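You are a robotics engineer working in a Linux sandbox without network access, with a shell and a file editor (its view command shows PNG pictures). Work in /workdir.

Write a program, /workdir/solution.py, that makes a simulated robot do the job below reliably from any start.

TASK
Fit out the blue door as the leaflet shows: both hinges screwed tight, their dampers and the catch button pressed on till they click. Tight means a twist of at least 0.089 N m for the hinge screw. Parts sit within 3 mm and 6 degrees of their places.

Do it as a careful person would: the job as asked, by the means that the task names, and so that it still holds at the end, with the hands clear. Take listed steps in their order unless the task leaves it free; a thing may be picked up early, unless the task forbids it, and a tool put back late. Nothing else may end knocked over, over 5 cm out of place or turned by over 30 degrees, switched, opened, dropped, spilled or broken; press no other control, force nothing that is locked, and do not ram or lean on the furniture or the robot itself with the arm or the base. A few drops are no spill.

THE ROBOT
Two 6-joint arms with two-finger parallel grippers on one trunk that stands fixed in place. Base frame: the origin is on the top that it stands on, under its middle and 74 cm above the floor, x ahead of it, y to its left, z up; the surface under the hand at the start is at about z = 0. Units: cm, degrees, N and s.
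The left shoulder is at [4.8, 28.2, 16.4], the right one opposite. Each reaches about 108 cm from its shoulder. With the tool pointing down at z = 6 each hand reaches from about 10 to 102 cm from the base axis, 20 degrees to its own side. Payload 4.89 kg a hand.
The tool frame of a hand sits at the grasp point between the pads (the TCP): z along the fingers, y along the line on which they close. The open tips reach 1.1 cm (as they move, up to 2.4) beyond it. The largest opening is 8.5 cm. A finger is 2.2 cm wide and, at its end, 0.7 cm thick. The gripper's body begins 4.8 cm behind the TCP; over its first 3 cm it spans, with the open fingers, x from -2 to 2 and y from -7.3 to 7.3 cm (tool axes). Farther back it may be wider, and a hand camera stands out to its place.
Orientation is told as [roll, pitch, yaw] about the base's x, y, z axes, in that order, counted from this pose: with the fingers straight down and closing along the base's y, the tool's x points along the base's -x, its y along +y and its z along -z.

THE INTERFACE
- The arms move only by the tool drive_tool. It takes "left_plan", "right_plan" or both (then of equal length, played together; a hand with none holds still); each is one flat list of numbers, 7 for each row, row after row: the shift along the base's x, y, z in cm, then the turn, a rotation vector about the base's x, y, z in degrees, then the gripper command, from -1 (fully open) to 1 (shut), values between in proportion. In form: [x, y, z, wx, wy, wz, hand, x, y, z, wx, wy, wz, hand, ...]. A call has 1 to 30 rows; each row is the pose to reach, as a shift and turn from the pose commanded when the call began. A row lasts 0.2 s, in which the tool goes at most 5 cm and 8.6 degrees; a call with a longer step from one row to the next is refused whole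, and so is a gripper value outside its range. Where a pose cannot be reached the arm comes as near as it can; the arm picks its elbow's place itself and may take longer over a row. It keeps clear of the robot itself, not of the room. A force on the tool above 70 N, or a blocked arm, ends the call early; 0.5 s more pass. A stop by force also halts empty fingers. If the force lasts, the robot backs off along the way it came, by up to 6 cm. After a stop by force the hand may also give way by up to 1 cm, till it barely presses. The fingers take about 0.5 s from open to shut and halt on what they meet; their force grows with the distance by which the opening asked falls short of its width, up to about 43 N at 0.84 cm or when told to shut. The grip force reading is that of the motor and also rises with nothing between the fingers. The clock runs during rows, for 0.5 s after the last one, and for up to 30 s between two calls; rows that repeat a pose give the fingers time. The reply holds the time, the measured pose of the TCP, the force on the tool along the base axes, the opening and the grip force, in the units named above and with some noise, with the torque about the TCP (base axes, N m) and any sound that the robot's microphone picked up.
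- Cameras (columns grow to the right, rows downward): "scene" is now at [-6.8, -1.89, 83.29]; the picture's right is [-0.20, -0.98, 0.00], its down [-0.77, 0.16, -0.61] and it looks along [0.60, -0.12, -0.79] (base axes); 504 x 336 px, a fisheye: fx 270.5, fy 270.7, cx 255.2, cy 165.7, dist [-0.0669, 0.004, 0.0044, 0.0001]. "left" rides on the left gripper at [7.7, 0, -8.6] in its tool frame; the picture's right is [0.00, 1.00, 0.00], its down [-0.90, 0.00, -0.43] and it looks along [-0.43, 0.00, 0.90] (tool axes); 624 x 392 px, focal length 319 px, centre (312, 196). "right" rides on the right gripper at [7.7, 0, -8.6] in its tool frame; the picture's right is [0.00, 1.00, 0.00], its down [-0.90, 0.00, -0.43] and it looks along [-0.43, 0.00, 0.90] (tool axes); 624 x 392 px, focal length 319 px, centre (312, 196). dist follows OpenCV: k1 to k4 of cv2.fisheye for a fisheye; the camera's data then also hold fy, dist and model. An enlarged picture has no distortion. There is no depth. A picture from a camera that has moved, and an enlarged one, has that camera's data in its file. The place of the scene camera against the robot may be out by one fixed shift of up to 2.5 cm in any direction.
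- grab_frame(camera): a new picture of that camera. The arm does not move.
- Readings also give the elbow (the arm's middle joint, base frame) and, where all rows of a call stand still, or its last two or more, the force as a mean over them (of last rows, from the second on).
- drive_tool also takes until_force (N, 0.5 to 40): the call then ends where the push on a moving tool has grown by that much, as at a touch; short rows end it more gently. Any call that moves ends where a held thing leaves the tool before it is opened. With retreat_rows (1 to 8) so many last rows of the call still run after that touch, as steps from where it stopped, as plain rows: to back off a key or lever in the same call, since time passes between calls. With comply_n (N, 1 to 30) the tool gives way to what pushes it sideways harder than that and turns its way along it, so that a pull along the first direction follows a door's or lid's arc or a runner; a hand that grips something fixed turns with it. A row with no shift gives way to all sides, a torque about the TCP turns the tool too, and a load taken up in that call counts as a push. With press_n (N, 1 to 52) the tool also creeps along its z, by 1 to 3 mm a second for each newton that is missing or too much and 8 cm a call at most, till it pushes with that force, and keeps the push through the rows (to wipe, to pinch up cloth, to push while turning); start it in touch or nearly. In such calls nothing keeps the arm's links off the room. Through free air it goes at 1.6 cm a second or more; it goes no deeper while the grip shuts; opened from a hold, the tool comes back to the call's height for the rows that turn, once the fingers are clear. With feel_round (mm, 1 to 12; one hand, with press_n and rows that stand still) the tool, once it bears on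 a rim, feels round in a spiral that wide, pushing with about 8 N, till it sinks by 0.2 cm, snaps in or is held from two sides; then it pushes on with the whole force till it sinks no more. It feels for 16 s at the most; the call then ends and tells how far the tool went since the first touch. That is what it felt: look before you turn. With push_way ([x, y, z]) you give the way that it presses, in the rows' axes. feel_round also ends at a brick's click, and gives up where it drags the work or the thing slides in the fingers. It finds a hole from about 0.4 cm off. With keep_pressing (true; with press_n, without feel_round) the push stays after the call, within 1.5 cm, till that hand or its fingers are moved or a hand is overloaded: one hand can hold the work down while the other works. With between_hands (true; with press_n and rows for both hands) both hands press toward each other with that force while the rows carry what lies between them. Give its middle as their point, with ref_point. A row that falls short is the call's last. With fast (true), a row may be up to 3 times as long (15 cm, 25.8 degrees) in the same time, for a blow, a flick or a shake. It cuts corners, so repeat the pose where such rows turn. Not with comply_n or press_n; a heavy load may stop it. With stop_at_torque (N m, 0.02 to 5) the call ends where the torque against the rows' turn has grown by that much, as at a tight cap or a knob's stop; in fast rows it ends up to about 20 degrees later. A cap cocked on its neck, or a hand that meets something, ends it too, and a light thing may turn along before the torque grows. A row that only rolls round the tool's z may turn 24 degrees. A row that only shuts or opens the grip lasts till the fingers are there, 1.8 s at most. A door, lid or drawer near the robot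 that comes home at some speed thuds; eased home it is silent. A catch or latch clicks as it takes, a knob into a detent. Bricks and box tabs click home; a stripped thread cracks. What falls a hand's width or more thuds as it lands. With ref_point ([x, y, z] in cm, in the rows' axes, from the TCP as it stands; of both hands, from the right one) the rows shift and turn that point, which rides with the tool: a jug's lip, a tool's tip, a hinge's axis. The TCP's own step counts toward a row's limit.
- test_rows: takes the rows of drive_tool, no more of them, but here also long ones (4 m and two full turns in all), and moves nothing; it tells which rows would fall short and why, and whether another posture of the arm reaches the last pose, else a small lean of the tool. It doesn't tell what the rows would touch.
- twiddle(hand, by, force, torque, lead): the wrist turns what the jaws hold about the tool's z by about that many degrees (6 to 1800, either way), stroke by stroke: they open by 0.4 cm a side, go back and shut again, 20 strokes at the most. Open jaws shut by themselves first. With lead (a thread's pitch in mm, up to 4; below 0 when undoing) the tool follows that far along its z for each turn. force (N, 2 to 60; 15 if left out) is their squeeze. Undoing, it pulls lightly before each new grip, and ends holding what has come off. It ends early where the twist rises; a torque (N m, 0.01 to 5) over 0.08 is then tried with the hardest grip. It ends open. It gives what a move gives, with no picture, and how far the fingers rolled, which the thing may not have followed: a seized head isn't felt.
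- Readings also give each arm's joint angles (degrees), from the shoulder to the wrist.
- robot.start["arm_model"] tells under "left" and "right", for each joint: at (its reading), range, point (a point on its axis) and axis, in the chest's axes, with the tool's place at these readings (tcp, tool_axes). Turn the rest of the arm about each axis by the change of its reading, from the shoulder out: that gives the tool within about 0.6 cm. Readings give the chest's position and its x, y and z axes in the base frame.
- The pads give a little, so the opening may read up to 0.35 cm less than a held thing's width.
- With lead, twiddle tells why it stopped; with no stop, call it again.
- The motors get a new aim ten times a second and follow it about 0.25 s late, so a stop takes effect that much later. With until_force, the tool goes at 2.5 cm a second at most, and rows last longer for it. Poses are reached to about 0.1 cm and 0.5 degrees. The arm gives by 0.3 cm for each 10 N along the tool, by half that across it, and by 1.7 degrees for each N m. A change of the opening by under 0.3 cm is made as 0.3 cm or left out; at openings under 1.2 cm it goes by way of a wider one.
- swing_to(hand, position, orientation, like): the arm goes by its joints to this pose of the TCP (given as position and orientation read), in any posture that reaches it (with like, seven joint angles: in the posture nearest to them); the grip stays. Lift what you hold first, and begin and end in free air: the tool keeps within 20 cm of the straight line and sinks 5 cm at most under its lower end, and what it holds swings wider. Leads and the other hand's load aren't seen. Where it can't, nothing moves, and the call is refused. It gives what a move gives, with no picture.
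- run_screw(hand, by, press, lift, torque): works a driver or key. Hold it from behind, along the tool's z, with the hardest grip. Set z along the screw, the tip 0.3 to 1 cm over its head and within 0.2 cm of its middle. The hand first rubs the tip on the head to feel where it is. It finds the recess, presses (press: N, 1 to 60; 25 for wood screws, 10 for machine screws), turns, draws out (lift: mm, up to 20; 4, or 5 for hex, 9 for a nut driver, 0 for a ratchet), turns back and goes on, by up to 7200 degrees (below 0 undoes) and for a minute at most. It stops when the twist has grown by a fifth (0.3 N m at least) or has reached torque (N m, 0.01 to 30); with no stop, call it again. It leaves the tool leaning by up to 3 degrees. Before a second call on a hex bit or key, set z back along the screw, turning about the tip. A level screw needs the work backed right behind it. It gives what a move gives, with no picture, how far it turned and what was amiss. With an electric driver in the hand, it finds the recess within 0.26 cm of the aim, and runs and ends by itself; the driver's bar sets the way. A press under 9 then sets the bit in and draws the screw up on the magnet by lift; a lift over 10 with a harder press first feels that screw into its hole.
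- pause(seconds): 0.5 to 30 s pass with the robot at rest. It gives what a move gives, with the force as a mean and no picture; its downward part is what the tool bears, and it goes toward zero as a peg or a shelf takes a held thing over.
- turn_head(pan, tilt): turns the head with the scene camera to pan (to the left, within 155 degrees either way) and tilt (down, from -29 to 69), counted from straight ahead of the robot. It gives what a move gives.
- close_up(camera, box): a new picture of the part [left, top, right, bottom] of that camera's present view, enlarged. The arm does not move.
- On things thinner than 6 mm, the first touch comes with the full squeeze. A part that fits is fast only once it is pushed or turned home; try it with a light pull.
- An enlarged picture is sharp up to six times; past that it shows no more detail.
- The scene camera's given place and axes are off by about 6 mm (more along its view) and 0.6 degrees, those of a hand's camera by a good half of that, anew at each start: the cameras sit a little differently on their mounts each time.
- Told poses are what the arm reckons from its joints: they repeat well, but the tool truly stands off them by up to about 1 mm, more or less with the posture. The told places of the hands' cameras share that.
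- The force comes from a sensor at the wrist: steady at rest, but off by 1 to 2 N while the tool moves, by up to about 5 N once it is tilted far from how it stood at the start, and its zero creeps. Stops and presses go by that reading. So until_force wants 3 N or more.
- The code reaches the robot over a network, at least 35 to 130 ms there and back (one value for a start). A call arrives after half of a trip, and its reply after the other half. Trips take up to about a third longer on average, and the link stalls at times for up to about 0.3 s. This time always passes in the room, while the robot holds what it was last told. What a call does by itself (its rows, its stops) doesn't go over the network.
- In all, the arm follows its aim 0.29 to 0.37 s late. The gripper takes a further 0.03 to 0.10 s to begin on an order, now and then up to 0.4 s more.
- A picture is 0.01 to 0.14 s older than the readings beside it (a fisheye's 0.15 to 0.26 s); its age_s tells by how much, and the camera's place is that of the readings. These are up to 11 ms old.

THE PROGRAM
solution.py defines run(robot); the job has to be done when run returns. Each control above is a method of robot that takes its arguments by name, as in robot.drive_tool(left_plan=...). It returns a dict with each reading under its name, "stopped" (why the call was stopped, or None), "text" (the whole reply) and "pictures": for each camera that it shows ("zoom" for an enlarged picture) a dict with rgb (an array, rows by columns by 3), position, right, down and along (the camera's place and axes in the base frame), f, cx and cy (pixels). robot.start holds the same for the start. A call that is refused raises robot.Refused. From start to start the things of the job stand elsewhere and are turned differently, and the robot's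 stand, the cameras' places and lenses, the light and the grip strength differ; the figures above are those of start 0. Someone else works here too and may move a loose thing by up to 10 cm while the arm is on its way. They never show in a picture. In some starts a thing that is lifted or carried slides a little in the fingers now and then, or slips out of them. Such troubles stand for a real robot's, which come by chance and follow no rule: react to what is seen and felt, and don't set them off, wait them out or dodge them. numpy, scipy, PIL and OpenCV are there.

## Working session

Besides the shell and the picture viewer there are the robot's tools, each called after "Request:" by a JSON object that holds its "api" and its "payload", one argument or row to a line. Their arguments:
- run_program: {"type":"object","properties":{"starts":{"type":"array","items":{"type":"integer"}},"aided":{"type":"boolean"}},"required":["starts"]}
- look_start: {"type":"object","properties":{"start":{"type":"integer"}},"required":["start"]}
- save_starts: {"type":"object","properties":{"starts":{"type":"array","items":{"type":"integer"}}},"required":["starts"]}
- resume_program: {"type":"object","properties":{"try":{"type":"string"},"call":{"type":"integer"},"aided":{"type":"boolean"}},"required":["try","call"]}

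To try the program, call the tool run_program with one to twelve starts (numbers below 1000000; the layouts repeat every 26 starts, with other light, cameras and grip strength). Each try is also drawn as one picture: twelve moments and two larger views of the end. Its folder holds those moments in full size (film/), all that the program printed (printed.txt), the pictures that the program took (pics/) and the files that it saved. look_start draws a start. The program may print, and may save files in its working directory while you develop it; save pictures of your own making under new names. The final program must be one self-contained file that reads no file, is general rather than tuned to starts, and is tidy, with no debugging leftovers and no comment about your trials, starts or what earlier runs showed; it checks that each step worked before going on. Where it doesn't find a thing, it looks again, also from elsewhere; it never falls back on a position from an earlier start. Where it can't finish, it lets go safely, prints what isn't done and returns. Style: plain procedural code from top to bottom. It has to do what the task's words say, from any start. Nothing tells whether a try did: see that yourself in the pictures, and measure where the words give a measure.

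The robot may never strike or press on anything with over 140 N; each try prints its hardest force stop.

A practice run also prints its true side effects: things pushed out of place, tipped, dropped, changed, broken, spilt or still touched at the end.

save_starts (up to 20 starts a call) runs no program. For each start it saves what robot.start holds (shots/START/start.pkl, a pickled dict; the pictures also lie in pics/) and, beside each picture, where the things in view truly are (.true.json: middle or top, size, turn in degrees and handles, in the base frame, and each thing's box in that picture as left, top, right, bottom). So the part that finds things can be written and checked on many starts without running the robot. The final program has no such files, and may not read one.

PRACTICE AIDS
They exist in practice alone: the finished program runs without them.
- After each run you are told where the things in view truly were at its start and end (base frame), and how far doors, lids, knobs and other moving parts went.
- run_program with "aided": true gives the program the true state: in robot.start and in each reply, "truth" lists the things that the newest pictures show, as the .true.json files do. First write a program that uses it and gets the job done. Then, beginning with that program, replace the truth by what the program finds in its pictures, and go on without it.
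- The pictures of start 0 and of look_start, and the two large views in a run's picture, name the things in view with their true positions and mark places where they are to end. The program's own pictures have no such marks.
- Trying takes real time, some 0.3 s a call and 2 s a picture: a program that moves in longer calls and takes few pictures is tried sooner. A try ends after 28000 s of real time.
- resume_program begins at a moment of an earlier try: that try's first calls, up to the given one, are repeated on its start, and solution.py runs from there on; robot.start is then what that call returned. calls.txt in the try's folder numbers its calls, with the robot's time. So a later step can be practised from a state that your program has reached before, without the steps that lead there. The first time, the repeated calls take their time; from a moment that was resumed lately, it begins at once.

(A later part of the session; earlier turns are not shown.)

```bash
cd /workdir; cat src/1vis.py src/2models.py
```

```text
import itertools

import cv2
import numpy as np
from scipy import ndimage
from scipy.spatial import ConvexHull
from scipy.spatial.transform import Rotation

X, Y, Z = np.eye(3)

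# ---------------------------------------------------------------- geometry

def unit(v):
    v = np.asarray(v, float)
    return v / np.linalg.norm(v)


def turn(vector):
    """Rotation matrix of a rotation vector in degrees."""
    return cv2.Rodrigues(np.radians(np.asarray(vector, float)))[0]


def turn_vector(R):
    return Rotation.from_matrix(R).as_rotvec(degrees=True)


def angle(a, b):
    return np.degrees(np.arccos(np.clip(unit(a) @ unit(b), -1, 1)))


def pose(R=np.eye(3), p=(0, 0, 0)):
    T = np.eye(4)
    T[:3, :3], T[:3, 3] = R, p
    return T


def shift(p):
    return pose(p=p)


def spin(vector):
    return pose(turn(vector))


def inverse(T):
    return pose(T[:3, :3].T, -T[:3, :3].T @ T[:3, 3])


def apply(T, points):
    return np.asarray(points, float) @ T[:3, :3].T + T[:3, 3]


def nudge(x):
    """Pose of six numbers: a shift in cm and a rotation vector in degrees."""
    return pose(turn(x[3:6]), x[:3])

# ---------------------------------------------------------------- shapes

def circle(radius, z, x=0.0, y=0.0, n=32):
    a = np.arange(n) * 2 * np.pi / n
    return np.c_[x + radius * np.cos(a), y + radius * np.sin(a), np.full(n, z)]


def lathe(*rings, x=0.0, y=0.0):
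    return np.vstack([circle(r, z, x, y) for r, z in rings])


def block(xs, ys, zs, rounding=0.0):
    r = rounding
    corners = np.array([[x, y, z] for x in (xs[0] + r, xs[1] - r) for y in (ys[0] + r, ys[1] - r) for z in (zs[0] + r, zs[1] - r)])
    if not r:
        return corners
    ways = np.array([unit(w) for w in np.ndindex(3, 3, 3) if max(w) == 2])
    middle = corners.mean(0)
    return np.vstack([c + r * ways * np.sign(c - middle) for c in corners])


def solid(points):
    return {"points": points, "planes": np.unique(ConvexHull(points).equations.round(5), axis=0)}


def placed(body, T, shrink=0.0):
    """A solid moved by T, with its faces drawn in by shrink."""
    normals = body["planes"][:, :3] @ T[:3, :3].T
    return {"points": apply(T, body["points"]), "planes": np.c_[normals, body["planes"][:, 3] - normals @ T[:3, 3] + shrink]}


def skin(points, spacing):
    """Points all over the faces of a convex solid, its corners included."""
    hull = ConvexHull(points)
    cloud = [points[hull.vertices]]
    for a, b, c in points[hull.simplices]:
        n = int(max(np.linalg.norm([a - b, b - c, c - a], axis=1)) * 2 / spacing) + 1
        cloud.append([a + (b - a) * i / n + (c - a) * j / n for i in range(n + 1) for j in range(n + 1 - i)])
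    cloud = np.vstack(cloud)
    return cloud[np.unique((cloud / spacing).round(), axis=0, return_index=True)[1]]


def shape(solids, rims=(), holes=(), sunk=0.1):
    """Convex solids give the outline; rims and holes are closed edges that face the z axis, up to sunk deep."""
    return {"solids": [solid(s) for s in solids], "loops": [(l, 0) for l in rims] + [(l, 1) for l in holes], "sunk": sunk}


def hidden(planes, eye, points, slack):
    """Whether a convex solid, shrunk by slack, lies between the eye and each point."""
    a = planes[:, :3] @ eye + planes[:, 3] + slack
    b = (points - eye) @ planes[:, :3].T
    with np.errstate(divide="ignore", invalid="ignore"):
        t = -a / b
    enter = np.where(b < 0, t, 0).max(1)
    leave = np.where(b >= 0, t, 1).min(1)
    return enter < np.minimum(leave, 1)

# ---------------------------------------------------------------- pictures

def tones(rgb):
    """Log brightness, warmth (red over blue) and tint (green) of a picture."""
    l = np.log(rgb.astype(np.float32) + 12)
    return np.dstack([l.mean(2), l[..., 0] - l[..., 2], l[..., 1] - (l[..., 0] + l[..., 2]) / 2])


def slopes(view, level):
    if level not in view["slopes"]:
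        image = view["tones"] * np.float32([1, 2, 2])
        for _ in range(level):
            image = cv2.pyrDown(image)
        image = cv2.GaussianBlur(image, (0, 0), 0.8)
        image[..., 1:] = cv2.GaussianBlur(image[..., 1:], (0, 0), 0.7)
        view["slopes"][level] = [cv2.Sobel(image, cv2.CV_32F, *d, scale=0.125) for d in ((1, 0), (0, 1))]
    return view["slopes"][level]


def pixels(view, points):
    """Pixels of points given in the camera's frame."""
    return points[..., :2] / points[..., 2:] * view["f"] + view["centre"]


def project(view, points):
    return pixels(view, apply(inverse(view["camera"]), points))


def sample(image, uv):
    uv = uv.astype(np.float32)
    return cv2.remap(image, uv[..., 0], uv[..., 1], cv2.INTER_LINEAR, borderMode=cv2.BORDER_REPLICATE)


def contour(model, T, view, step):
    """Visible edge points of a model at T in the camera's frame, with outward normals in the picture."""
    eye = inverse(T)[:3, 3]
    loops = []
    for s in model["solids"]:
        seen = apply(T, s["points"])
        rays = seen if seen[:, 2].min() > 1 else s["points"] - eye
        order = cv2.convexHull(np.float32(1000 * rays[:, :2] / rays[:, 2:]), returnPoints=False)[:, 0]
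        loops.append((s["points"][order], 0, 0.012))
    loops += [(l, dark, model["sunk"]) for l, dark in model["loops"] if eye[2] - l[0, 2] > 0.3 * np.linalg.norm(eye - l[0])]
    points, normals, darks, slacks = [], [], [], []
    for loop, dark, slack in loops:
        seen = apply(T, loop)
        ahead = np.roll(seen, -1, 0)
        planes = np.cross(seen, ahead)
        length = 2 * np.linalg.norm(planes, axis=1) / np.linalg.norm(seen + ahead, axis=1) + 1e-9
        ends = np.cumsum(length)
        n = max(10, int(ends[-1] / step))
        s = (np.arange(n) + 0.5) * ends[-1] / n
        i = np.searchsorted(ends, s)
        part = (1 - (ends[i] - s) / length[i])[:, None]
        points.append(loop[i] * (1 - part) + np.roll(loop, -1, 0)[i] * part)
        normals.append(-np.sign(np.sum(planes @ seen.mean(0))) * planes[i, :2] / np.linalg.norm(planes[i, :2], axis=1, keepdims=True))
        darks.append(np.full(n, dark))
        slacks.append(np.full(n, slack))
    points, normals, darks, slacks = (np.concatenate(a) for a in (points, normals, darks, slacks))
    seen = apply(T, points)
    uv = pixels(view, seen)
    keep = (seen[:, 2] > 1) & (uv > 4).all(1) & (uv < np.array(view["tones"].shape[1::-1]) - 5).all(1)
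    for s in model["solids"]:
        keep &= ~hidden(s["planes"], eye, points, slacks[:, None])
    for planes in view.get("screens", ()):
        keep &= ~hidden(planes, np.zeros(3), seen, 0.0)
    return points[keep], normals[keep], darks[keep]


def edge_strength(view, uv, normals, darks, reach, n):
    """Contrast across lines of 2n+1 samples that run reach pixels either way along the normals."""
    level = int(np.clip(np.round(np.log2(reach / n)), 0, 3))
    line = uv[:, None] + normals[:, None] * (np.arange(-n, n + 1) * reach / n)[None, :, None]
    gx, gy = (sample(g, line / 2 ** level) for g in slopes(view, level))
    nx, ny = normals[:, 0, None, None], normals[:, 1, None, None]
    across, along = gx * nx + gy * ny, gy * nx - gx * ny
    strength = np.linalg.norm(across, axis=2) - 0.6 * np.linalg.norm(along, axis=2)
    strength[(darks[:, None] > 0) & (across[..., 0] < 0)] = 0
    return np.maximum(strength, 0)


def find_edges(view, uv, normals, darks, reach):
    """The four clearest edges on each line: their offsets in pixels, and weights from 0 to 1."""
    n = int(np.clip(reach * 1.3, 4, 14))
    s = edge_strength(view, uv, normals, darks, reach, n)
    before, here, after = s[:, :-2], s[:, 1:-1], s[:, 2:]
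    peak = np.where((here > before) & (here >= after), here, 0)
    offset = np.arange(1 - n, n) + 0.5 * (before - after) / np.minimum(before - 2 * here + after, -1e-6)
    best = np.argsort(-peak, axis=1)[:, :4]
    peak = np.take_along_axis(peak, best, 1)
    weight = peak ** 2 / (peak ** 2 + 0.03 ** 2) * np.sqrt(peak / (peak[:, :1] + 1e-6))
    return np.take_along_axis(np.clip(offset, -n, n), best, 1) * reach / n, weight


def align(sights, spread, reaches, step=0.12, x=None):
    """Find the numbers x that lay models on the edges in the pictures.

    A sight is a model, a view and a function of x and the view that gives the model's pose in
    the camera's frame. spread is the doubt about each number, and reaches tell how far (cm)
    edges are sought, pass by pass. Returns x and the share of the outlines that lies on an edge.
    """
    spread = np.asarray(spread, float)
    x = np.zeros(len(spread)) if x is None else x.copy()
    share = 0.0
    for reach in reaches:
        slope, offsets, weights = [], [], []
        for model, view, place in sights:
            T = place(x, view)
            points, normals, darks = contour(model, T, view, max(step, reach / 2))
            if not len(points):
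                continue
            seen = apply(T, points)
            uv = pixels(view, seen)
            scale = np.median(seen[:, 2]) / view["f"]
            offset, weight = find_edges(view, uv, normals, darks, max(reach / scale, 2.5))
            moved = [pixels(view, apply(place(x + d, view), points)) - uv for d in np.eye(len(x)) * 1e-3]
            slope.append(np.einsum("kij,ij->ik", np.array(moved), normals) * scale / 1e-3)
            offsets.append(offset * scale)
            weights.append(weight)
        if not slope:
            return x, 0.0
        J, offsets, weights = np.vstack(slope), np.vstack(offsets), np.vstack(weights)
        dx = np.zeros(len(x))
        for width in reach * np.array([0.6, 0.5, 0.4, 0.33, 0.27, 0.22]):
            near = weights * np.exp(-0.5 * ((offsets - (J @ dx)[:, None]) / width) ** 2)
            w = near / (near.sum(1, keepdims=True) + 0.15)
            trust = 0.1 / width ** 2
            H = trust * J.T @ (J * w.sum(1)[:, None]) + np.diag(spread ** -2)
            dx = np.linalg.solve(H, trust * J.T @ (w * offsets).sum(1) - x / spread ** 2)
        x += dx
        share = near.max(1).mean()
    return x, share


def fit(model, T, views, spread, reaches, frame=None):
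    """The pose near T that lays a model on the edges in the views, and the share that then lies on an edge.

    spread is how far it may shift along and turn about the axes of frame.
    """
    free, frame = np.flatnonzero(spread), shift(T[:3, 3]) if frame is None else frame

    def moved(x):
        return frame @ nudge(np.eye(6)[:, free] @ x) @ inverse(frame) @ T

    x, share = align([(model, v, lambda x, view: inverse(view["camera"]) @ moved(x)) for v in views], np.array(spread)[free], reaches, 0.7 * reaches[-1])
    return moved(x), share


def flat(doubt, degrees=None):
    """The spread of a thing that can only slide and turn where it lies."""
    return [doubt, doubt, 0, 0, 0, 4 * doubt if degrees is None else degrees]

# ---------------------------------------------------------------- the parts, in cm

# The door's frame lies in the middle of its top, with x toward the edge that takes the hinges.
CUPS = [np.array([9.75, y, 0.0]) for y in (8.5, -8.5)]
FLANGE_HOLES = [np.array([-0.55, y, 0.0]) for y in (2.6, -2.6)]
BUTTON_HOLE = np.array([-9.2, 0.0, 0.0])
DOOR_TOP, BOARD_TOP = 1.8, 0.9
DOOR = shape([block((-12, 12), (-14.9, 14.9), (-DOOR_TOP, 0))],
             holes=[circle(1.755, -0.09, *c[:2]) for c in CUPS] + [circle(0.51, -0.06, *BUTTON_HOLE[:2])]
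             + [circle(0.21, -0.09, *(c + h)[:2]) for c in CUPS for h in FLANGE_HOLES], sunk=0.2)
DOOR_FACE = shape([block((-11.6, 11.6), (-14.5, 14.5), (-0.02, 0))])
DOOR_MARKS = shape([block((-0.25, 1.25), (-5.6, 5.6), (-0.02, 0))] + [lathe((r, -0.02), (r, 0), x=p[0], y=p[1]) for r, p in
                   [(1.85, c) for c in CUPS] + [(0.6, BUTTON_HOLE)] + [(0.3, c + h) for c in CUPS for h in FLANGE_HOLES]])

# The hinge's frame lies in the cup's middle, level with the underside of the flanges, with x along the arm.
HINGE = shape([lathe((1.62, -1.15), (1.72, -1.05), (1.72, 0.2)),
               block((-1.4, 0.4), (1.66, 3.55), (0, 0.21)), block((-1.4, 0.4), (-3.55, -1.66), (0, 0.21)),
               block((-0.4, 1.1), (-0.555, 0.555), (-0.3, 0.92), 0.18), block((1.06, 1.9), (-0.665, 0.665), (0.25, 1.22), 0.15),
               block((1.83, 7.18), (-0.7, 0.7), (0.64, 1.66), 0.06)],
              rims=[circle(1.49, 0.2), circle(0.305, 1.68, 6.6)] + [circle(r, z, *h[:2]) for h in FLANGE_HOLES for r, z in ((0.35, 0.21), (0.28, 0.13))],
              sunk=0.1)

# The damper stands on z = 0 with its plunger toward -x.
DAMPER = shape([block((-1.5, 1.5), (-1.15, 1.15), (0.78, 1.9), 0.2),
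                apply(spin(-90 * Y), lathe((0.25, 1.4), (0.25, 2.41))) + 1.35 * Z,
                block((-1.5, 1.5), (0.76, 1.15), (0, 0.8), 0.06), block((-1.5, 1.5), (-1.15, -0.76), (0, 0.8), 0.06)])

# The frames of the screw and the button lie under their heads, with z away from the shank.
SCREW = shape([lathe((0.44, 0), (0.44, 0.32), (0.38, 0.4), (0.28, 0.44)), lathe((0.18, -1.2), (0.245, -1.13), (0.245, 0))])
LYING = 79.0
BUTTON = shape([lathe((1.0, 0), (1.0, 0.81), (0.91, 0.9)), lathe((0.41, -1.0), (0.49, -0.92), (0.49, 0))], rims=[circle(0.755, 0.96)])

# The boards, the driver and the leaflet have their frames on the table. The leaflet's foot runs along y, and it leans toward +x.
BOARD = block((-13.5, 13.5), (-11, 11), (0, BOARD_TOP))
BARE_BOARD = shape([BOARD])
HINGE_BOARD = shape([BOARD] + [lathe((2.3, BOARD_TOP), (2.3, 2.1), x=-7.5, y=y) for y in (4.8, -4.8)])
SCREW_BOARD = shape([BOARD, block((7.9, 10.1), (-6.35, 6.35), (BOARD_TOP, 1.5)), lathe((1.15, BOARD_TOP), (1.15, 2.0), x=2.0, y=5.55)])
DRIVER = shape([apply(spin(-90 * X), lathe((1.3, -0.8), (1.8, 1.8), (1.8, 4.2), (1.0, 5.0))) + 1.65 * Z, block((-0.4, 0.4), (-4.8, -0.8), (0, 1.6))])
BOARD_LABEL = shape([block((-13.15, -11.9), (-4.65, 4.65), (BOARD_TOP - 0.02, BOARD_TOP))])
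LEAFLET = shape([np.array([[x, y, z] for x, z in ((0, 0), (0, 0.4), (14.5, 26.8), (19.3, 26.8), (19.3, 0)) for y in (-21, 21)], float)])
LEAFLET_FOOT = shape([np.array([[x, y, z] for x, z in ((0, 0), (0, 0.3), (2.0, 3.7), (2.0, 0)) for y in (-21, 21)], float)])
BEFORE_LEAFLET = shape([block((-2, 2), (-27, 27), (0, 1))])
SHAPES = {"door": DOOR, "hinge board": HINGE_BOARD, "screw board": SCREW_BOARD, "driver": DRIVER, "leaflet": LEAFLET,
          "hinge": HINGE, "screw": SCREW, "damper": DAMPER, "button": BUTTON}
# How many there are of each part, its middle, and how far round that a picture of it should reach.
PARTS = {"hinge": (2, [2.72, 0, 0.25], 6.0), "damper": (2, [-0.45, 0, 0.95], 3.2), "button": (1, [0, 0, 0], 2.4), "screw": (4, [0, 0, -0.38], 2.0)}
```

```bash
cd /workdir; cat src/3arm.py src/4look.py
```

```text
# ---------------------------------------------------------------- the hands

DOWN = np.diag([-1.0, 1.0, -1.0])
WIDEST = 8.5
OTHER = {"left": "right", "right": "left"}
SIDE = {"left": 1, "right": -1}
HIGH = 35.0
ROUGH = 1.0
POLE = [-2.0, 0.0]

# A finger, counted from the middle of its pad's front edge, and the rest of the hand in the tool frame.
PAD = block((-1.1, 1.1), (0, 0.75), (-3.75, 0))
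KNUCKLE = np.vstack([block((-0.75, 0.75), (0.7, 1.4), (-3.75, -0.6)), block((-1.4, 1.4), (0.2, 3.2), (-5.8, -4.2))])
LINKS = np.vstack([block((-1.9, 1.9), (0, 3.4), (-6, -5.5)), block((-1.9, 1.9), (0, 5.7), (-10, -8.6))])
BODY = [lathe((4.3, -6.3), (4.3, -18)), block((4, 10.3), (-2.2, 2.2), (-12, -7.2)), block((-6.3, -4), (-2.2, 2.2), (-12, -7.3))]
FINGER_SKIN = np.vstack([skin(block((-1.1, 1.1), (0, 0.75), (-1.5, 0)), 0.3), skin(PAD, 0.6), skin(KNUCKLE, 0.5), skin(LINKS, 1.5)])
BODY_SKIN = np.vstack([skin(b, 2.0) for b in BODY])

state = {}


def call(name, **arguments):
    """Use one of the robot's controls. A refused call has moved nothing and counts as stopped."""
    try:
        reply = getattr(state["robot"], name)(**arguments)
    except state["robot"].Refused as refusal:
        return {"stopped": "refused", "text": str(refusal)}
    if "left_position" in reply:
        state["reply"] = reply
        state["clicks"] += any(line.startswith("heard") and ("snap" in line or "click" in line) for line in reply["text"].split("\n"))
    return reply


def reading(hand, name):
    return np.array(state["reply"][f"{hand}_{name}"], float)


def tool(hand):
    R = Rotation.from_euler("xyz", reading(hand, "orientation"), degrees=True).as_matrix()
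    return pose(R @ DOWN, reading(hand, "position") + state["offset"][hand])


def tip_length(opening):
    """How far the fingertips reach beyond the tool point."""
    return np.sqrt(5.749 ** 2 - (opening / 2 - 0.57) ** 2) - 3.3


def both_fingers(points, opening):
    finger = points + [0, opening / 2, tip_length(opening)]
    return [finger, finger * [1, -1, 1]]


def hand_cloud(opening):
    return np.vstack(both_fingers(FINGER_SKIN, opening) + [BODY_SKIN])


def facing(yaw, pitch=0.0):
    """The hand pointing down, turned about the vertical; pitch lifts the camera's side."""
    return turn(yaw * Z) @ turn(pitch * Y) @ DOWN


def swing(a, b):
    """The shortest turn that takes direction a to b, as a rotation vector."""
    axis = np.cross(a, b)
    return axis * angle(a, b) / np.linalg.norm(axis) if np.linalg.norm(axis) > 1e-9 else angle(a, b) * Y


def lean_and_twist(R):
    """Split an orientation into a twist about the vertical and a lean that follows it."""
    lean = swing(-Z, R[:, 2])
    return lean, turn_vector(turn(-lean) @ R @ DOWN)[2]

# ---------------------------------------------------------------- room to move

def add_thing(kind, T, **facts):
    state["things"].append({"kind": kind, "pose": T, "shape": SHAPES.get(kind), **facts})
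    return state["things"][-1]


def forget(thing):
    state["things"] = [t for t in state["things"] if t is not thing]


def known(kind):
    return [t for t in state["things"] if t["kind"] == kind]


def door():
    return known("door")[0]


def nearer_first(point):
    return ["left", "right"] if point[1] > door()["pose"][1, 3] else ["right", "left"]


def obstacles(skip=None, shrink=0.0):
    return [placed(s, t["pose"], shrink) for t in state["things"] if t is not skip for s in t["shape"]["solids"]]


def clearance(clouds, solids, enough=2.0):
    """The least gap between each cloud of points and the solids or the table. Heights are well known, so they count threefold."""
    gaps = np.minimum(3 * clouds[..., 2].min(1), enough)
    low, high = clouds.min((0, 1)) - enough, clouds.max((0, 1)) + enough
    for body in solids:
        a, b = body["points"].min(0), body["points"].max(0)
        if (a > high).any() or (b < low).any():
            continue
        margin = np.array([enough, enough, enough / 3])
        which, index = np.nonzero(((clouds > a - margin) & (clouds < b + margin)).all(2))
        planes = body["planes"] / np.linalg.norm(body["planes"][:, :3] * [1, 1, 1 / 3], axis=1, keepdims=True)
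        np.minimum.at(gaps, which, (clouds[which, index] @ planes[:, :3].T + planes[:, 3]).max(1))
    return gaps


def clouds_at(poses, cloud):
    poses = np.array(poses)
    return cloud @ poses[:, :3, :3].transpose(0, 2, 1) + poses[:, None, :3, 3]


def arm_pose(hand, joints):
    """Pose of the tool at these joint angles, with each joint's point and axis."""
    model = state["robot"].start["arm_model"][hand]
    T = shift(state["robot"].start["chest position"])
    points, axes = [], []
    for i in (0, 1, 3, 4, 5, 6):
        point, axis = np.array(model["point"][i]), unit(model["axis"][i])
        points.append(apply(T, point))
        axes.append(T[:3, :3] @ axis)
        R = turn(axis * (joints[i] - model["at"][i]))
        T = T @ pose(R, point - R @ point)
    return T @ pose(np.array(model["tool_axes"]).T, model["tcp"]), np.array(points), np.array(axes)


def solve_joints(hand, T, joints):
    """Joint angles near the given ones that put the tool at T; None if there are none."""
    joints = joints.copy()
    for _ in range(20):
        now, points, axes = arm_pose(hand, joints)
        error = np.r_[T[:3, 3] - now[:3, 3], 20 * cv2.Rodrigues(T[:3, :3] @ now[:3, :3].T)[0][:, 0]]
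        if np.linalg.norm(error) < 0.2:
            return joints
        J = np.c_[np.cross(axes, now[:3, 3] - points), 20 * axes].T
        step = np.degrees(np.linalg.solve(J.T @ J + np.eye(6), J.T @ error))
        joints[[0, 1, 3, 4, 5, 6]] += step / max(1, np.abs(step).max() / 20)
    return None


def along(*corners):
    return np.vstack([np.linspace(a, b, 6) for a, b in zip(corners, corners[1:])])


def arm_lines(hand, joints):
    """Points along the base and upper arm, the forearm, the wrist and the hand."""
    T, (base, shoulder, elbow, first, second, _), _ = arm_pose(hand, joints)
    return (along(base * [1, 1, 0], base, shoulder, elbow + shoulder - base), along(elbow, first),
            along(first, second, apply(T, -24.2 * Z), apply(T, -8 * Z)), apply(T, [[0, 0, 2], [7.7, 0, -9.5]]))


def apart(a, b):
    return np.linalg.norm(a[:, None] - b[None], axis=2).min()


def posture_is_clear(hand, joints, tall):
    """Whether the joints are in range and the links keep off the robot, the table and the tall solids."""
    limits = np.array(state["robot"].start["arm_model"][hand]["range"])
    if (joints < limits[:, 0] + [2, 2, 0, 12, 2, 2, 3]).any() or (joints > limits[:, 1] - [2, 2, 0, 2, 2, 2, 3]).any():
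        return False
    trunk, forearm, wrist, ends = arm_lines(hand, joints)
    links = np.vstack([forearm, wrist[:12]])
    return (apart(trunk, wrist) > 14.6 and apart(trunk, ends) > 12.4 and links[:, 2].min() > 11
            and apart(state["resting"][OTHER[hand]], np.vstack([forearm, wrist, ends])) > 17
            and np.linalg.norm(np.vstack([trunk, links, ends])[:, :2] - POLE, axis=1).min() > 16
            and all((links @ s["planes"][:, :3].T + s["planes"][:, 3]).max(1).min() > 9 for s in tall))


def line(A, B, long_way=False, pace=1.0):
    """Poses from A to B, a row apart."""
    (lean_a, twist_a), (lean_b, twist_b) = lean_and_twist(A[:3, :3]), lean_and_twist(B[:3, :3])
    twist = (twist_b - twist_a + 180) % 360 - 180
    twist -= 360 * np.sign(twist) * long_way
    n = int(max(np.linalg.norm(B[:3, 3] - A[:3, 3]) / 4, (np.linalg.norm(lean_b - lean_a) + abs(twist)) / 8) / pace) + 1
    return [pose(turn(lean_a + s * (lean_b - lean_a)) @ turn((twist_a + s * twist) * Z) @ DOWN, A[:3, 3] + s * (B[:3, 3] - A[:3, 3]))
            for s in np.arange(1, n + 1) / n]


def follow(hand, poses, check_all=True):
    """Whether the arm can take these poses, one after the other, from where it stands."""
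    tall = [placed(s, t["pose"]) for t in state["things"] if t["kind"] == "leaflet" for s in t["shape"]["solids"]]
    joints = reading(hand, "joint angles")
    for i in range((len(poses) - 1) % 2, len(poses), 2):
        joints = solve_joints(hand, poses[i], joints)
        if joints is None or ((check_all or i == len(poses) - 1) and not posture_is_clear(hand, joints, tall)):
            return False
    return True


def windings(hand, T):
    """The ways round, short (False) or long (True), by which the wrist reaches T."""
    return (long_way for long_way in (False, True) if follow(hand, line(state["aim"][hand], T, long_way, 2.0), False))


def allowed(hand, poses):
    """Whether the robot, too, finds every pose in reach."""
    some = [poses[i] for i in np.unique(np.linspace(0, len(poses) - 1, 30).astype(int))]
    plan = rows(state["aim"][hand], some, state["opening"][hand])
    plan = plan[np.linalg.norm(plan[:, 3:6], axis=1) < 300]
    return "every row is in reach" in call("test_rows", **{hand + "_plan": plan.ravel().tolist()})["text"]


def raised(T, height):
    return shift(max(height - T[2, 3], 0) * Z) @ T


def route(hand, T, then=None):
    """Poses that take the hand up, across and down to T clear of everything, so that it can go on to then; None if there are none."""
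    A, load, solids = state["aim"][hand], state["load"][hand], obstacles()
    cloud = hand_cloud(state["opening"][hand])
    if load:
        cloud = np.vstack([cloud] + [apply(load["held"], s["points"]) for s in load["shape"]["solids"]])
    if clearance(clouds_at([T], cloud), solids)[0] < 0:
        return None
    for long_way in windings(hand, T):
        for detour, height in itertools.product((False, True), (0, 6, 8, 11, 15, 22, HIGH)):
            up, over = raised(A, height), raised(T, height)
            across = line(up, over, long_way)
            if detour:
                first, last = (pose(E[:3, :3], [40, 10 * SIDE[hand], E[2, 3]]) for E in (up, over))
                across = line(up, first) + line(first, last, long_way) + line(last, over)
            if clearance(clouds_at([up] + across, cloud) - 0.5 * Z, solids).min() < 1.5:
                continue
            poses = (line(A, up, pace=0.5) + [up] if up[2, 3] > A[2, 3] else []) + across
            poses += [over] + line(over, T, pace=0.5) if over[2, 3] > T[2, 3] else []
            if follow(hand, poses) and (then is None or follow(hand, poses + [then], False)) and allowed(hand, poses):
                return poses
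    return None

# ---------------------------------------------------------------- moving

def rows(start, poses, opening):
    """The rows that lead from start through the poses; their turns run on past half a turn."""
    plan = [np.zeros(7)]
    for T in poses:
        vector = turn_vector(T[:3, :3] @ start[:3, :3].T)
        if np.linalg.norm(vector - plan[-1][3:6]) > 180:
            vector -= 360 * unit(vector)
        plan.append(np.r_[T[:3, 3] - start[:3, 3], vector, 1 - 2 * opening / WIDEST])
    return np.array(plan[1:])


def play(hand, poses, **options):
    """Drive through the poses. Rows count from the pose last commanded, which a stop or a push leaves unknown."""
    reply = call("drive_tool", **{hand + "_plan": rows(state["aim"][hand], poses, state["opening"][hand]).ravel().tolist()}, **options)
    reply["stopped"] = reply["stopped"] or ("out of reach" if "out of reach" in reply["text"] else None)
    state["aim"][hand] = tool(hand) if reply["stopped"] or "press_n" in options else poses[-1]
    return reply


def difference(A, B):
    """How far two poses are apart, in cm and in degrees."""
    return np.linalg.norm(A[:3, 3] - B[:3, 3]), np.linalg.norm(turn_vector(A[:3, :3] @ B[:3, :3].T))


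def drive(hand, poses):
    """Play the poses in calls of a length that is allowed, and correct what is left over. Tells whether the tool got there."""
    T = poses[-1]
    for part in np.array_split(np.array(poses + [T, T]), (len(poses) + 1) // 20 + 1):
        if play(hand, part)["stopped"]:
            return False
    far, askew = difference(tool(hand), T)
    if far > 0.22 or askew > 0.9:
        state["aim"][hand] = tool(hand)
        if far < 1.5 and askew < 4:
            play(hand, [T, T])
            far, askew = difference(tool(hand), T)
    return far < 0.35 and askew < 1.5


def move(hand, T):
    return drive(hand, line(state["aim"][hand], T, pace=0.5))


def lower(hand, T, force):
    """Go slowly to T, making up for how far the fingertips stand off their aim, and stop at a touch. Returns how far short of T they are."""
    tips = tip_length(state["opening"][hand]) * Z
    state["aim"][hand] = shift(apply(tool(hand), tips) - apply(state["aim"][hand], tips)) @ state["aim"][hand]
    start = state["aim"][hand][:3, 3]
    steps = np.linspace(start, T[:3, 3], min(27, int(np.linalg.norm(T[:3, 3] - start) / 0.12) + 1) + 1)[1:]
    play(hand, [pose(T[:3, :3], p) for p in steps] + [T, T], until_force=force)
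    return np.linalg.norm(apply(tool(hand), tips) - apply(T, tips))


def rise(hand, height):
    return move(hand, shift(height * Z) @ state["aim"][hand])


def roll(hand, degrees, step, sink=0.0, **options):
    """Turn the hand about its own axis, so many degrees a row, as it sinks. Tells whether it was stopped."""
    start, n = state["aim"][hand], int(abs(degrees) / step) + 1
    return bool(play(hand, [shift(-sink * s * Z) @ start @ spin(-degrees * s * Z) for s in np.arange(1, n + 1) / n], **options)["stopped"])


def set_fingers(hand, opening):
    state["opening"][hand] = opening
    play(hand, [state["aim"][hand]] * 3)
    return float(reading(hand, "width"))


def rest_pose(hand):
    return pose(facing(0), [36, 52 * SIDE[hand], HIGH + 2])


def park(hand):
    """Take a hand out of the other's way."""
    if difference(state["aim"][hand], rest_pose(hand))[0] < 2:
        return True
    for _ in range(3):
        poses = route(hand, rest_pose(hand))
        if poses and drive(hand, poses):
            return True
        rise(hand, 4)
    return False


def travel(hand, T, then=None):
    """Go to T by a clear route, with the other hand out of the way. Tells whether the tool got there."""
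    park(OTHER[hand])
    poses = route(hand, T, then)
    return poses is not None and drive(hand, poses)

# ---------------------------------------------------------------- looking

MOUNT = pose(np.array([[0, 1, 0], [-0.9027, 0, -0.4303], [-0.4303, 0, 0.9027]]).T, [7.67, 0, -8.62])


def snap(hand, point, radius):
    """An enlarged picture from a hand's camera that shows radius cm around a point."""
    lens, camera = state["robot"].start["pictures"][hand], tool(hand) @ state["mount"][hand]
    size = np.array(lens["rgb"].shape[1::-1])
    seen = apply(inverse(camera), point)
    half = size / size[1] * np.clip(lens["f"] * radius / seen[2], size[1] / 12, size[1] / 2)
    middle = np.clip(seen[:2] / seen[2] * lens["f"] + [lens["cx"], lens["cy"]], half, size - half)
    picture = call("close_up", camera=hand, box=[int(round(b)) for b in (*(middle - half), *(middle + half))])["pictures"]["zoom"]
    view = {"hand": hand, "tool": tool(hand), "opening": float(reading(hand, "width")), "camera": camera, "f": picture["f"],
            "centre": np.array([picture["cx"], picture["cy"]]) - 0.5, "tones": tones(picture["rgb"]), "slopes": {}}
    record(view, picture["rgb"])  # DEV
    return view


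def screened(views, own=None):
    """The views, with the fingers and the known things but one as screens that hide what lies behind them."""
    result = []
    for view in views:
        to_camera, load = inverse(view["camera"]), state["load"][view["hand"]]
        bodies = [placed(solid(f), to_camera @ view["tool"]) for part in (PAD, KNUCKLE, LINKS) for f in both_fingers(part, view["opening"])]
        things = [(t, t["pose"]) for t in state["things"]] + ([(load, view["tool"] @ load["held"])] if load else [])
        bodies += [placed(s, to_camera @ T, 0.04) for t, T in things if t is not own for s in t["shape"]["solids"]]
        outlines = [pixels(view, np.maximum(b["points"], [-np.inf, -np.inf, 1])) for b in bodies]
        result.append({**view, "screens": [b["planes"] for b, uv in zip(bodies, outlines)
                                           if (uv.max(0) > 0).all() and (uv.min(0) < view["tones"].shape[1::-1]).all()]})
    return result


def slant(azimuth, tilt):
    """The line of sight of a camera that stands toward azimuth, so many degrees off the vertical."""
    return turn(azimuth * Z) @ turn(tilt * Y) @ -Z


def look(hand, point, radius, ray, distance, yaw=None):
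    """A picture of a point along a ray, past the fingers; None if the hand cannot get there."""
    yaw = lean_and_twist(state["aim"][hand][:3, :3])[1] if yaw is None else yaw
    for twist in yaw + np.array([0, 45, -45, 90, -90, 135, -135, 180]):
        R = facing(twist, 11.4 - np.degrees(np.arctan2(ray @ turn(twist * Z) @ X, -ray[2])))
        if travel(hand, pose(R, point - distance * ray - R @ state["mount"][hand][:3, 3])):
            return snap(hand, point, radius)
    return None


def look_round(hand, point, radius, first):
    """Pictures of a point from three sides, avoiding those from which a fixed thing hides it."""
    distance = max(20, 4.2 * radius)
    walls = [placed(s, t["pose"]) for t in state["things"] if t["kind"] in ("door", "driver", "leaflet") for s in t["shape"]["solids"]]
    views = []
    for side in first + np.array([0, 120, 240]):
        for aside, tilt in ((0, 26), (30, 26), (-30, 26), (0, 16), (55, 26), (-55, 26), (0, 6)):
            ray = slant(side + aside, tilt)
            if any(hidden(s["planes"], point - distance * ray, point[None], 0.05)[0] for s in walls):
                continue
            view = look(hand, point, radius, ray, distance)
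            if view:
                views.append(view)
                break
    return views


def overview(aside=0.0, yaw=0.0):
    """Pictures of the whole table from high above."""
    views = []
    for hand, side in SIDE.items():
        for x, y in ((25, 42), (40, 42), (55, 42), (55, 14), (40, 14), (25, 14)):
            views.append(look(hand, np.array([x + aside, (y + aside) * side, 0]), 15, -Z, 46, yaw))
    return [v for v in views if v]


def calibrate(hand, is_first):
    """Learn how a camera sits on its hand from pictures of the door's holes, and bring both hands to one frame."""
    side, views = SIDE[hand], []
    near, far = CUPS[::side]
    for spot, yaw, azimuth, tilt, distance in ((near, 0, 0, 0, 20), (near, -85, 95, 16, 17), (near, -140, 40, 18, 17), (far, -85, 60, 5, 20),
                                               (far, 0, 180, 30, 18), (far, 85, 265, 25, 18), (near, 85, 200, 20, 17), (BUTTON_HOLE, 0, 0, 12, 20)):
        views.append(look(hand, apply(door()["pose"], spot), 2.8, slant(azimuth * side, tilt), distance, yaw * side))
    views.append(look(hand, door()["pose"][:3, 3], 20, -Z, 40, 0))
    views = [v for v in views if v]

    def place(x, view):
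        return inverse(view["tool"] @ MOUNT @ nudge(x[6:])) @ door()["pose"] @ nudge(x[:6])

    x, share = align([(DOOR, v, place) for v in views], [0.5, 0.5, 0.03, 0.01, 0.01, 1.5] + [0.5] * 6,
                     [1, 0.7, 0.5, 0.3, 0.2, 0.12, 0.08, 0.06], 0.06)
    note("cal", hand, len(views), x, share)  # DEV
    seen = door()["pose"] @ nudge(x[:6])
    if is_first:
        door()["pose"] = pose(seen[:3, :3], [*seen[:2, 3], DOOR_TOP])
    state["mount"][hand] = MOUNT @ nudge(x[6:])
    state["offset"][hand] = door()["pose"][:3, 3] - seen[:3, 3]
    state["aim"][hand] = shift(state["offset"][hand]) @ state["aim"][hand]


def wake(robot):
    """Set up the state and lift both hands above everything on the table."""
    state.update(robot=robot, reply=robot.start, things=[], failed=[], lost=False, clicks=0, surveys=0, aim={}, resting={})
    for name, value in (("opening", WIDEST), ("mount", MOUNT), ("offset", np.zeros(3)), ("load", None)):
        state[name] = dict.fromkeys(SIDE, value)
    for hand in SIDE:
        state["aim"][hand] = tool(hand)
        state["resting"][hand] = np.vstack(arm_lines(hand, solve_joints(hand, rest_pose(hand), reading(hand, "joint angles"))))
        move(hand, raised(tool(hand), HIGH + 2))
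```

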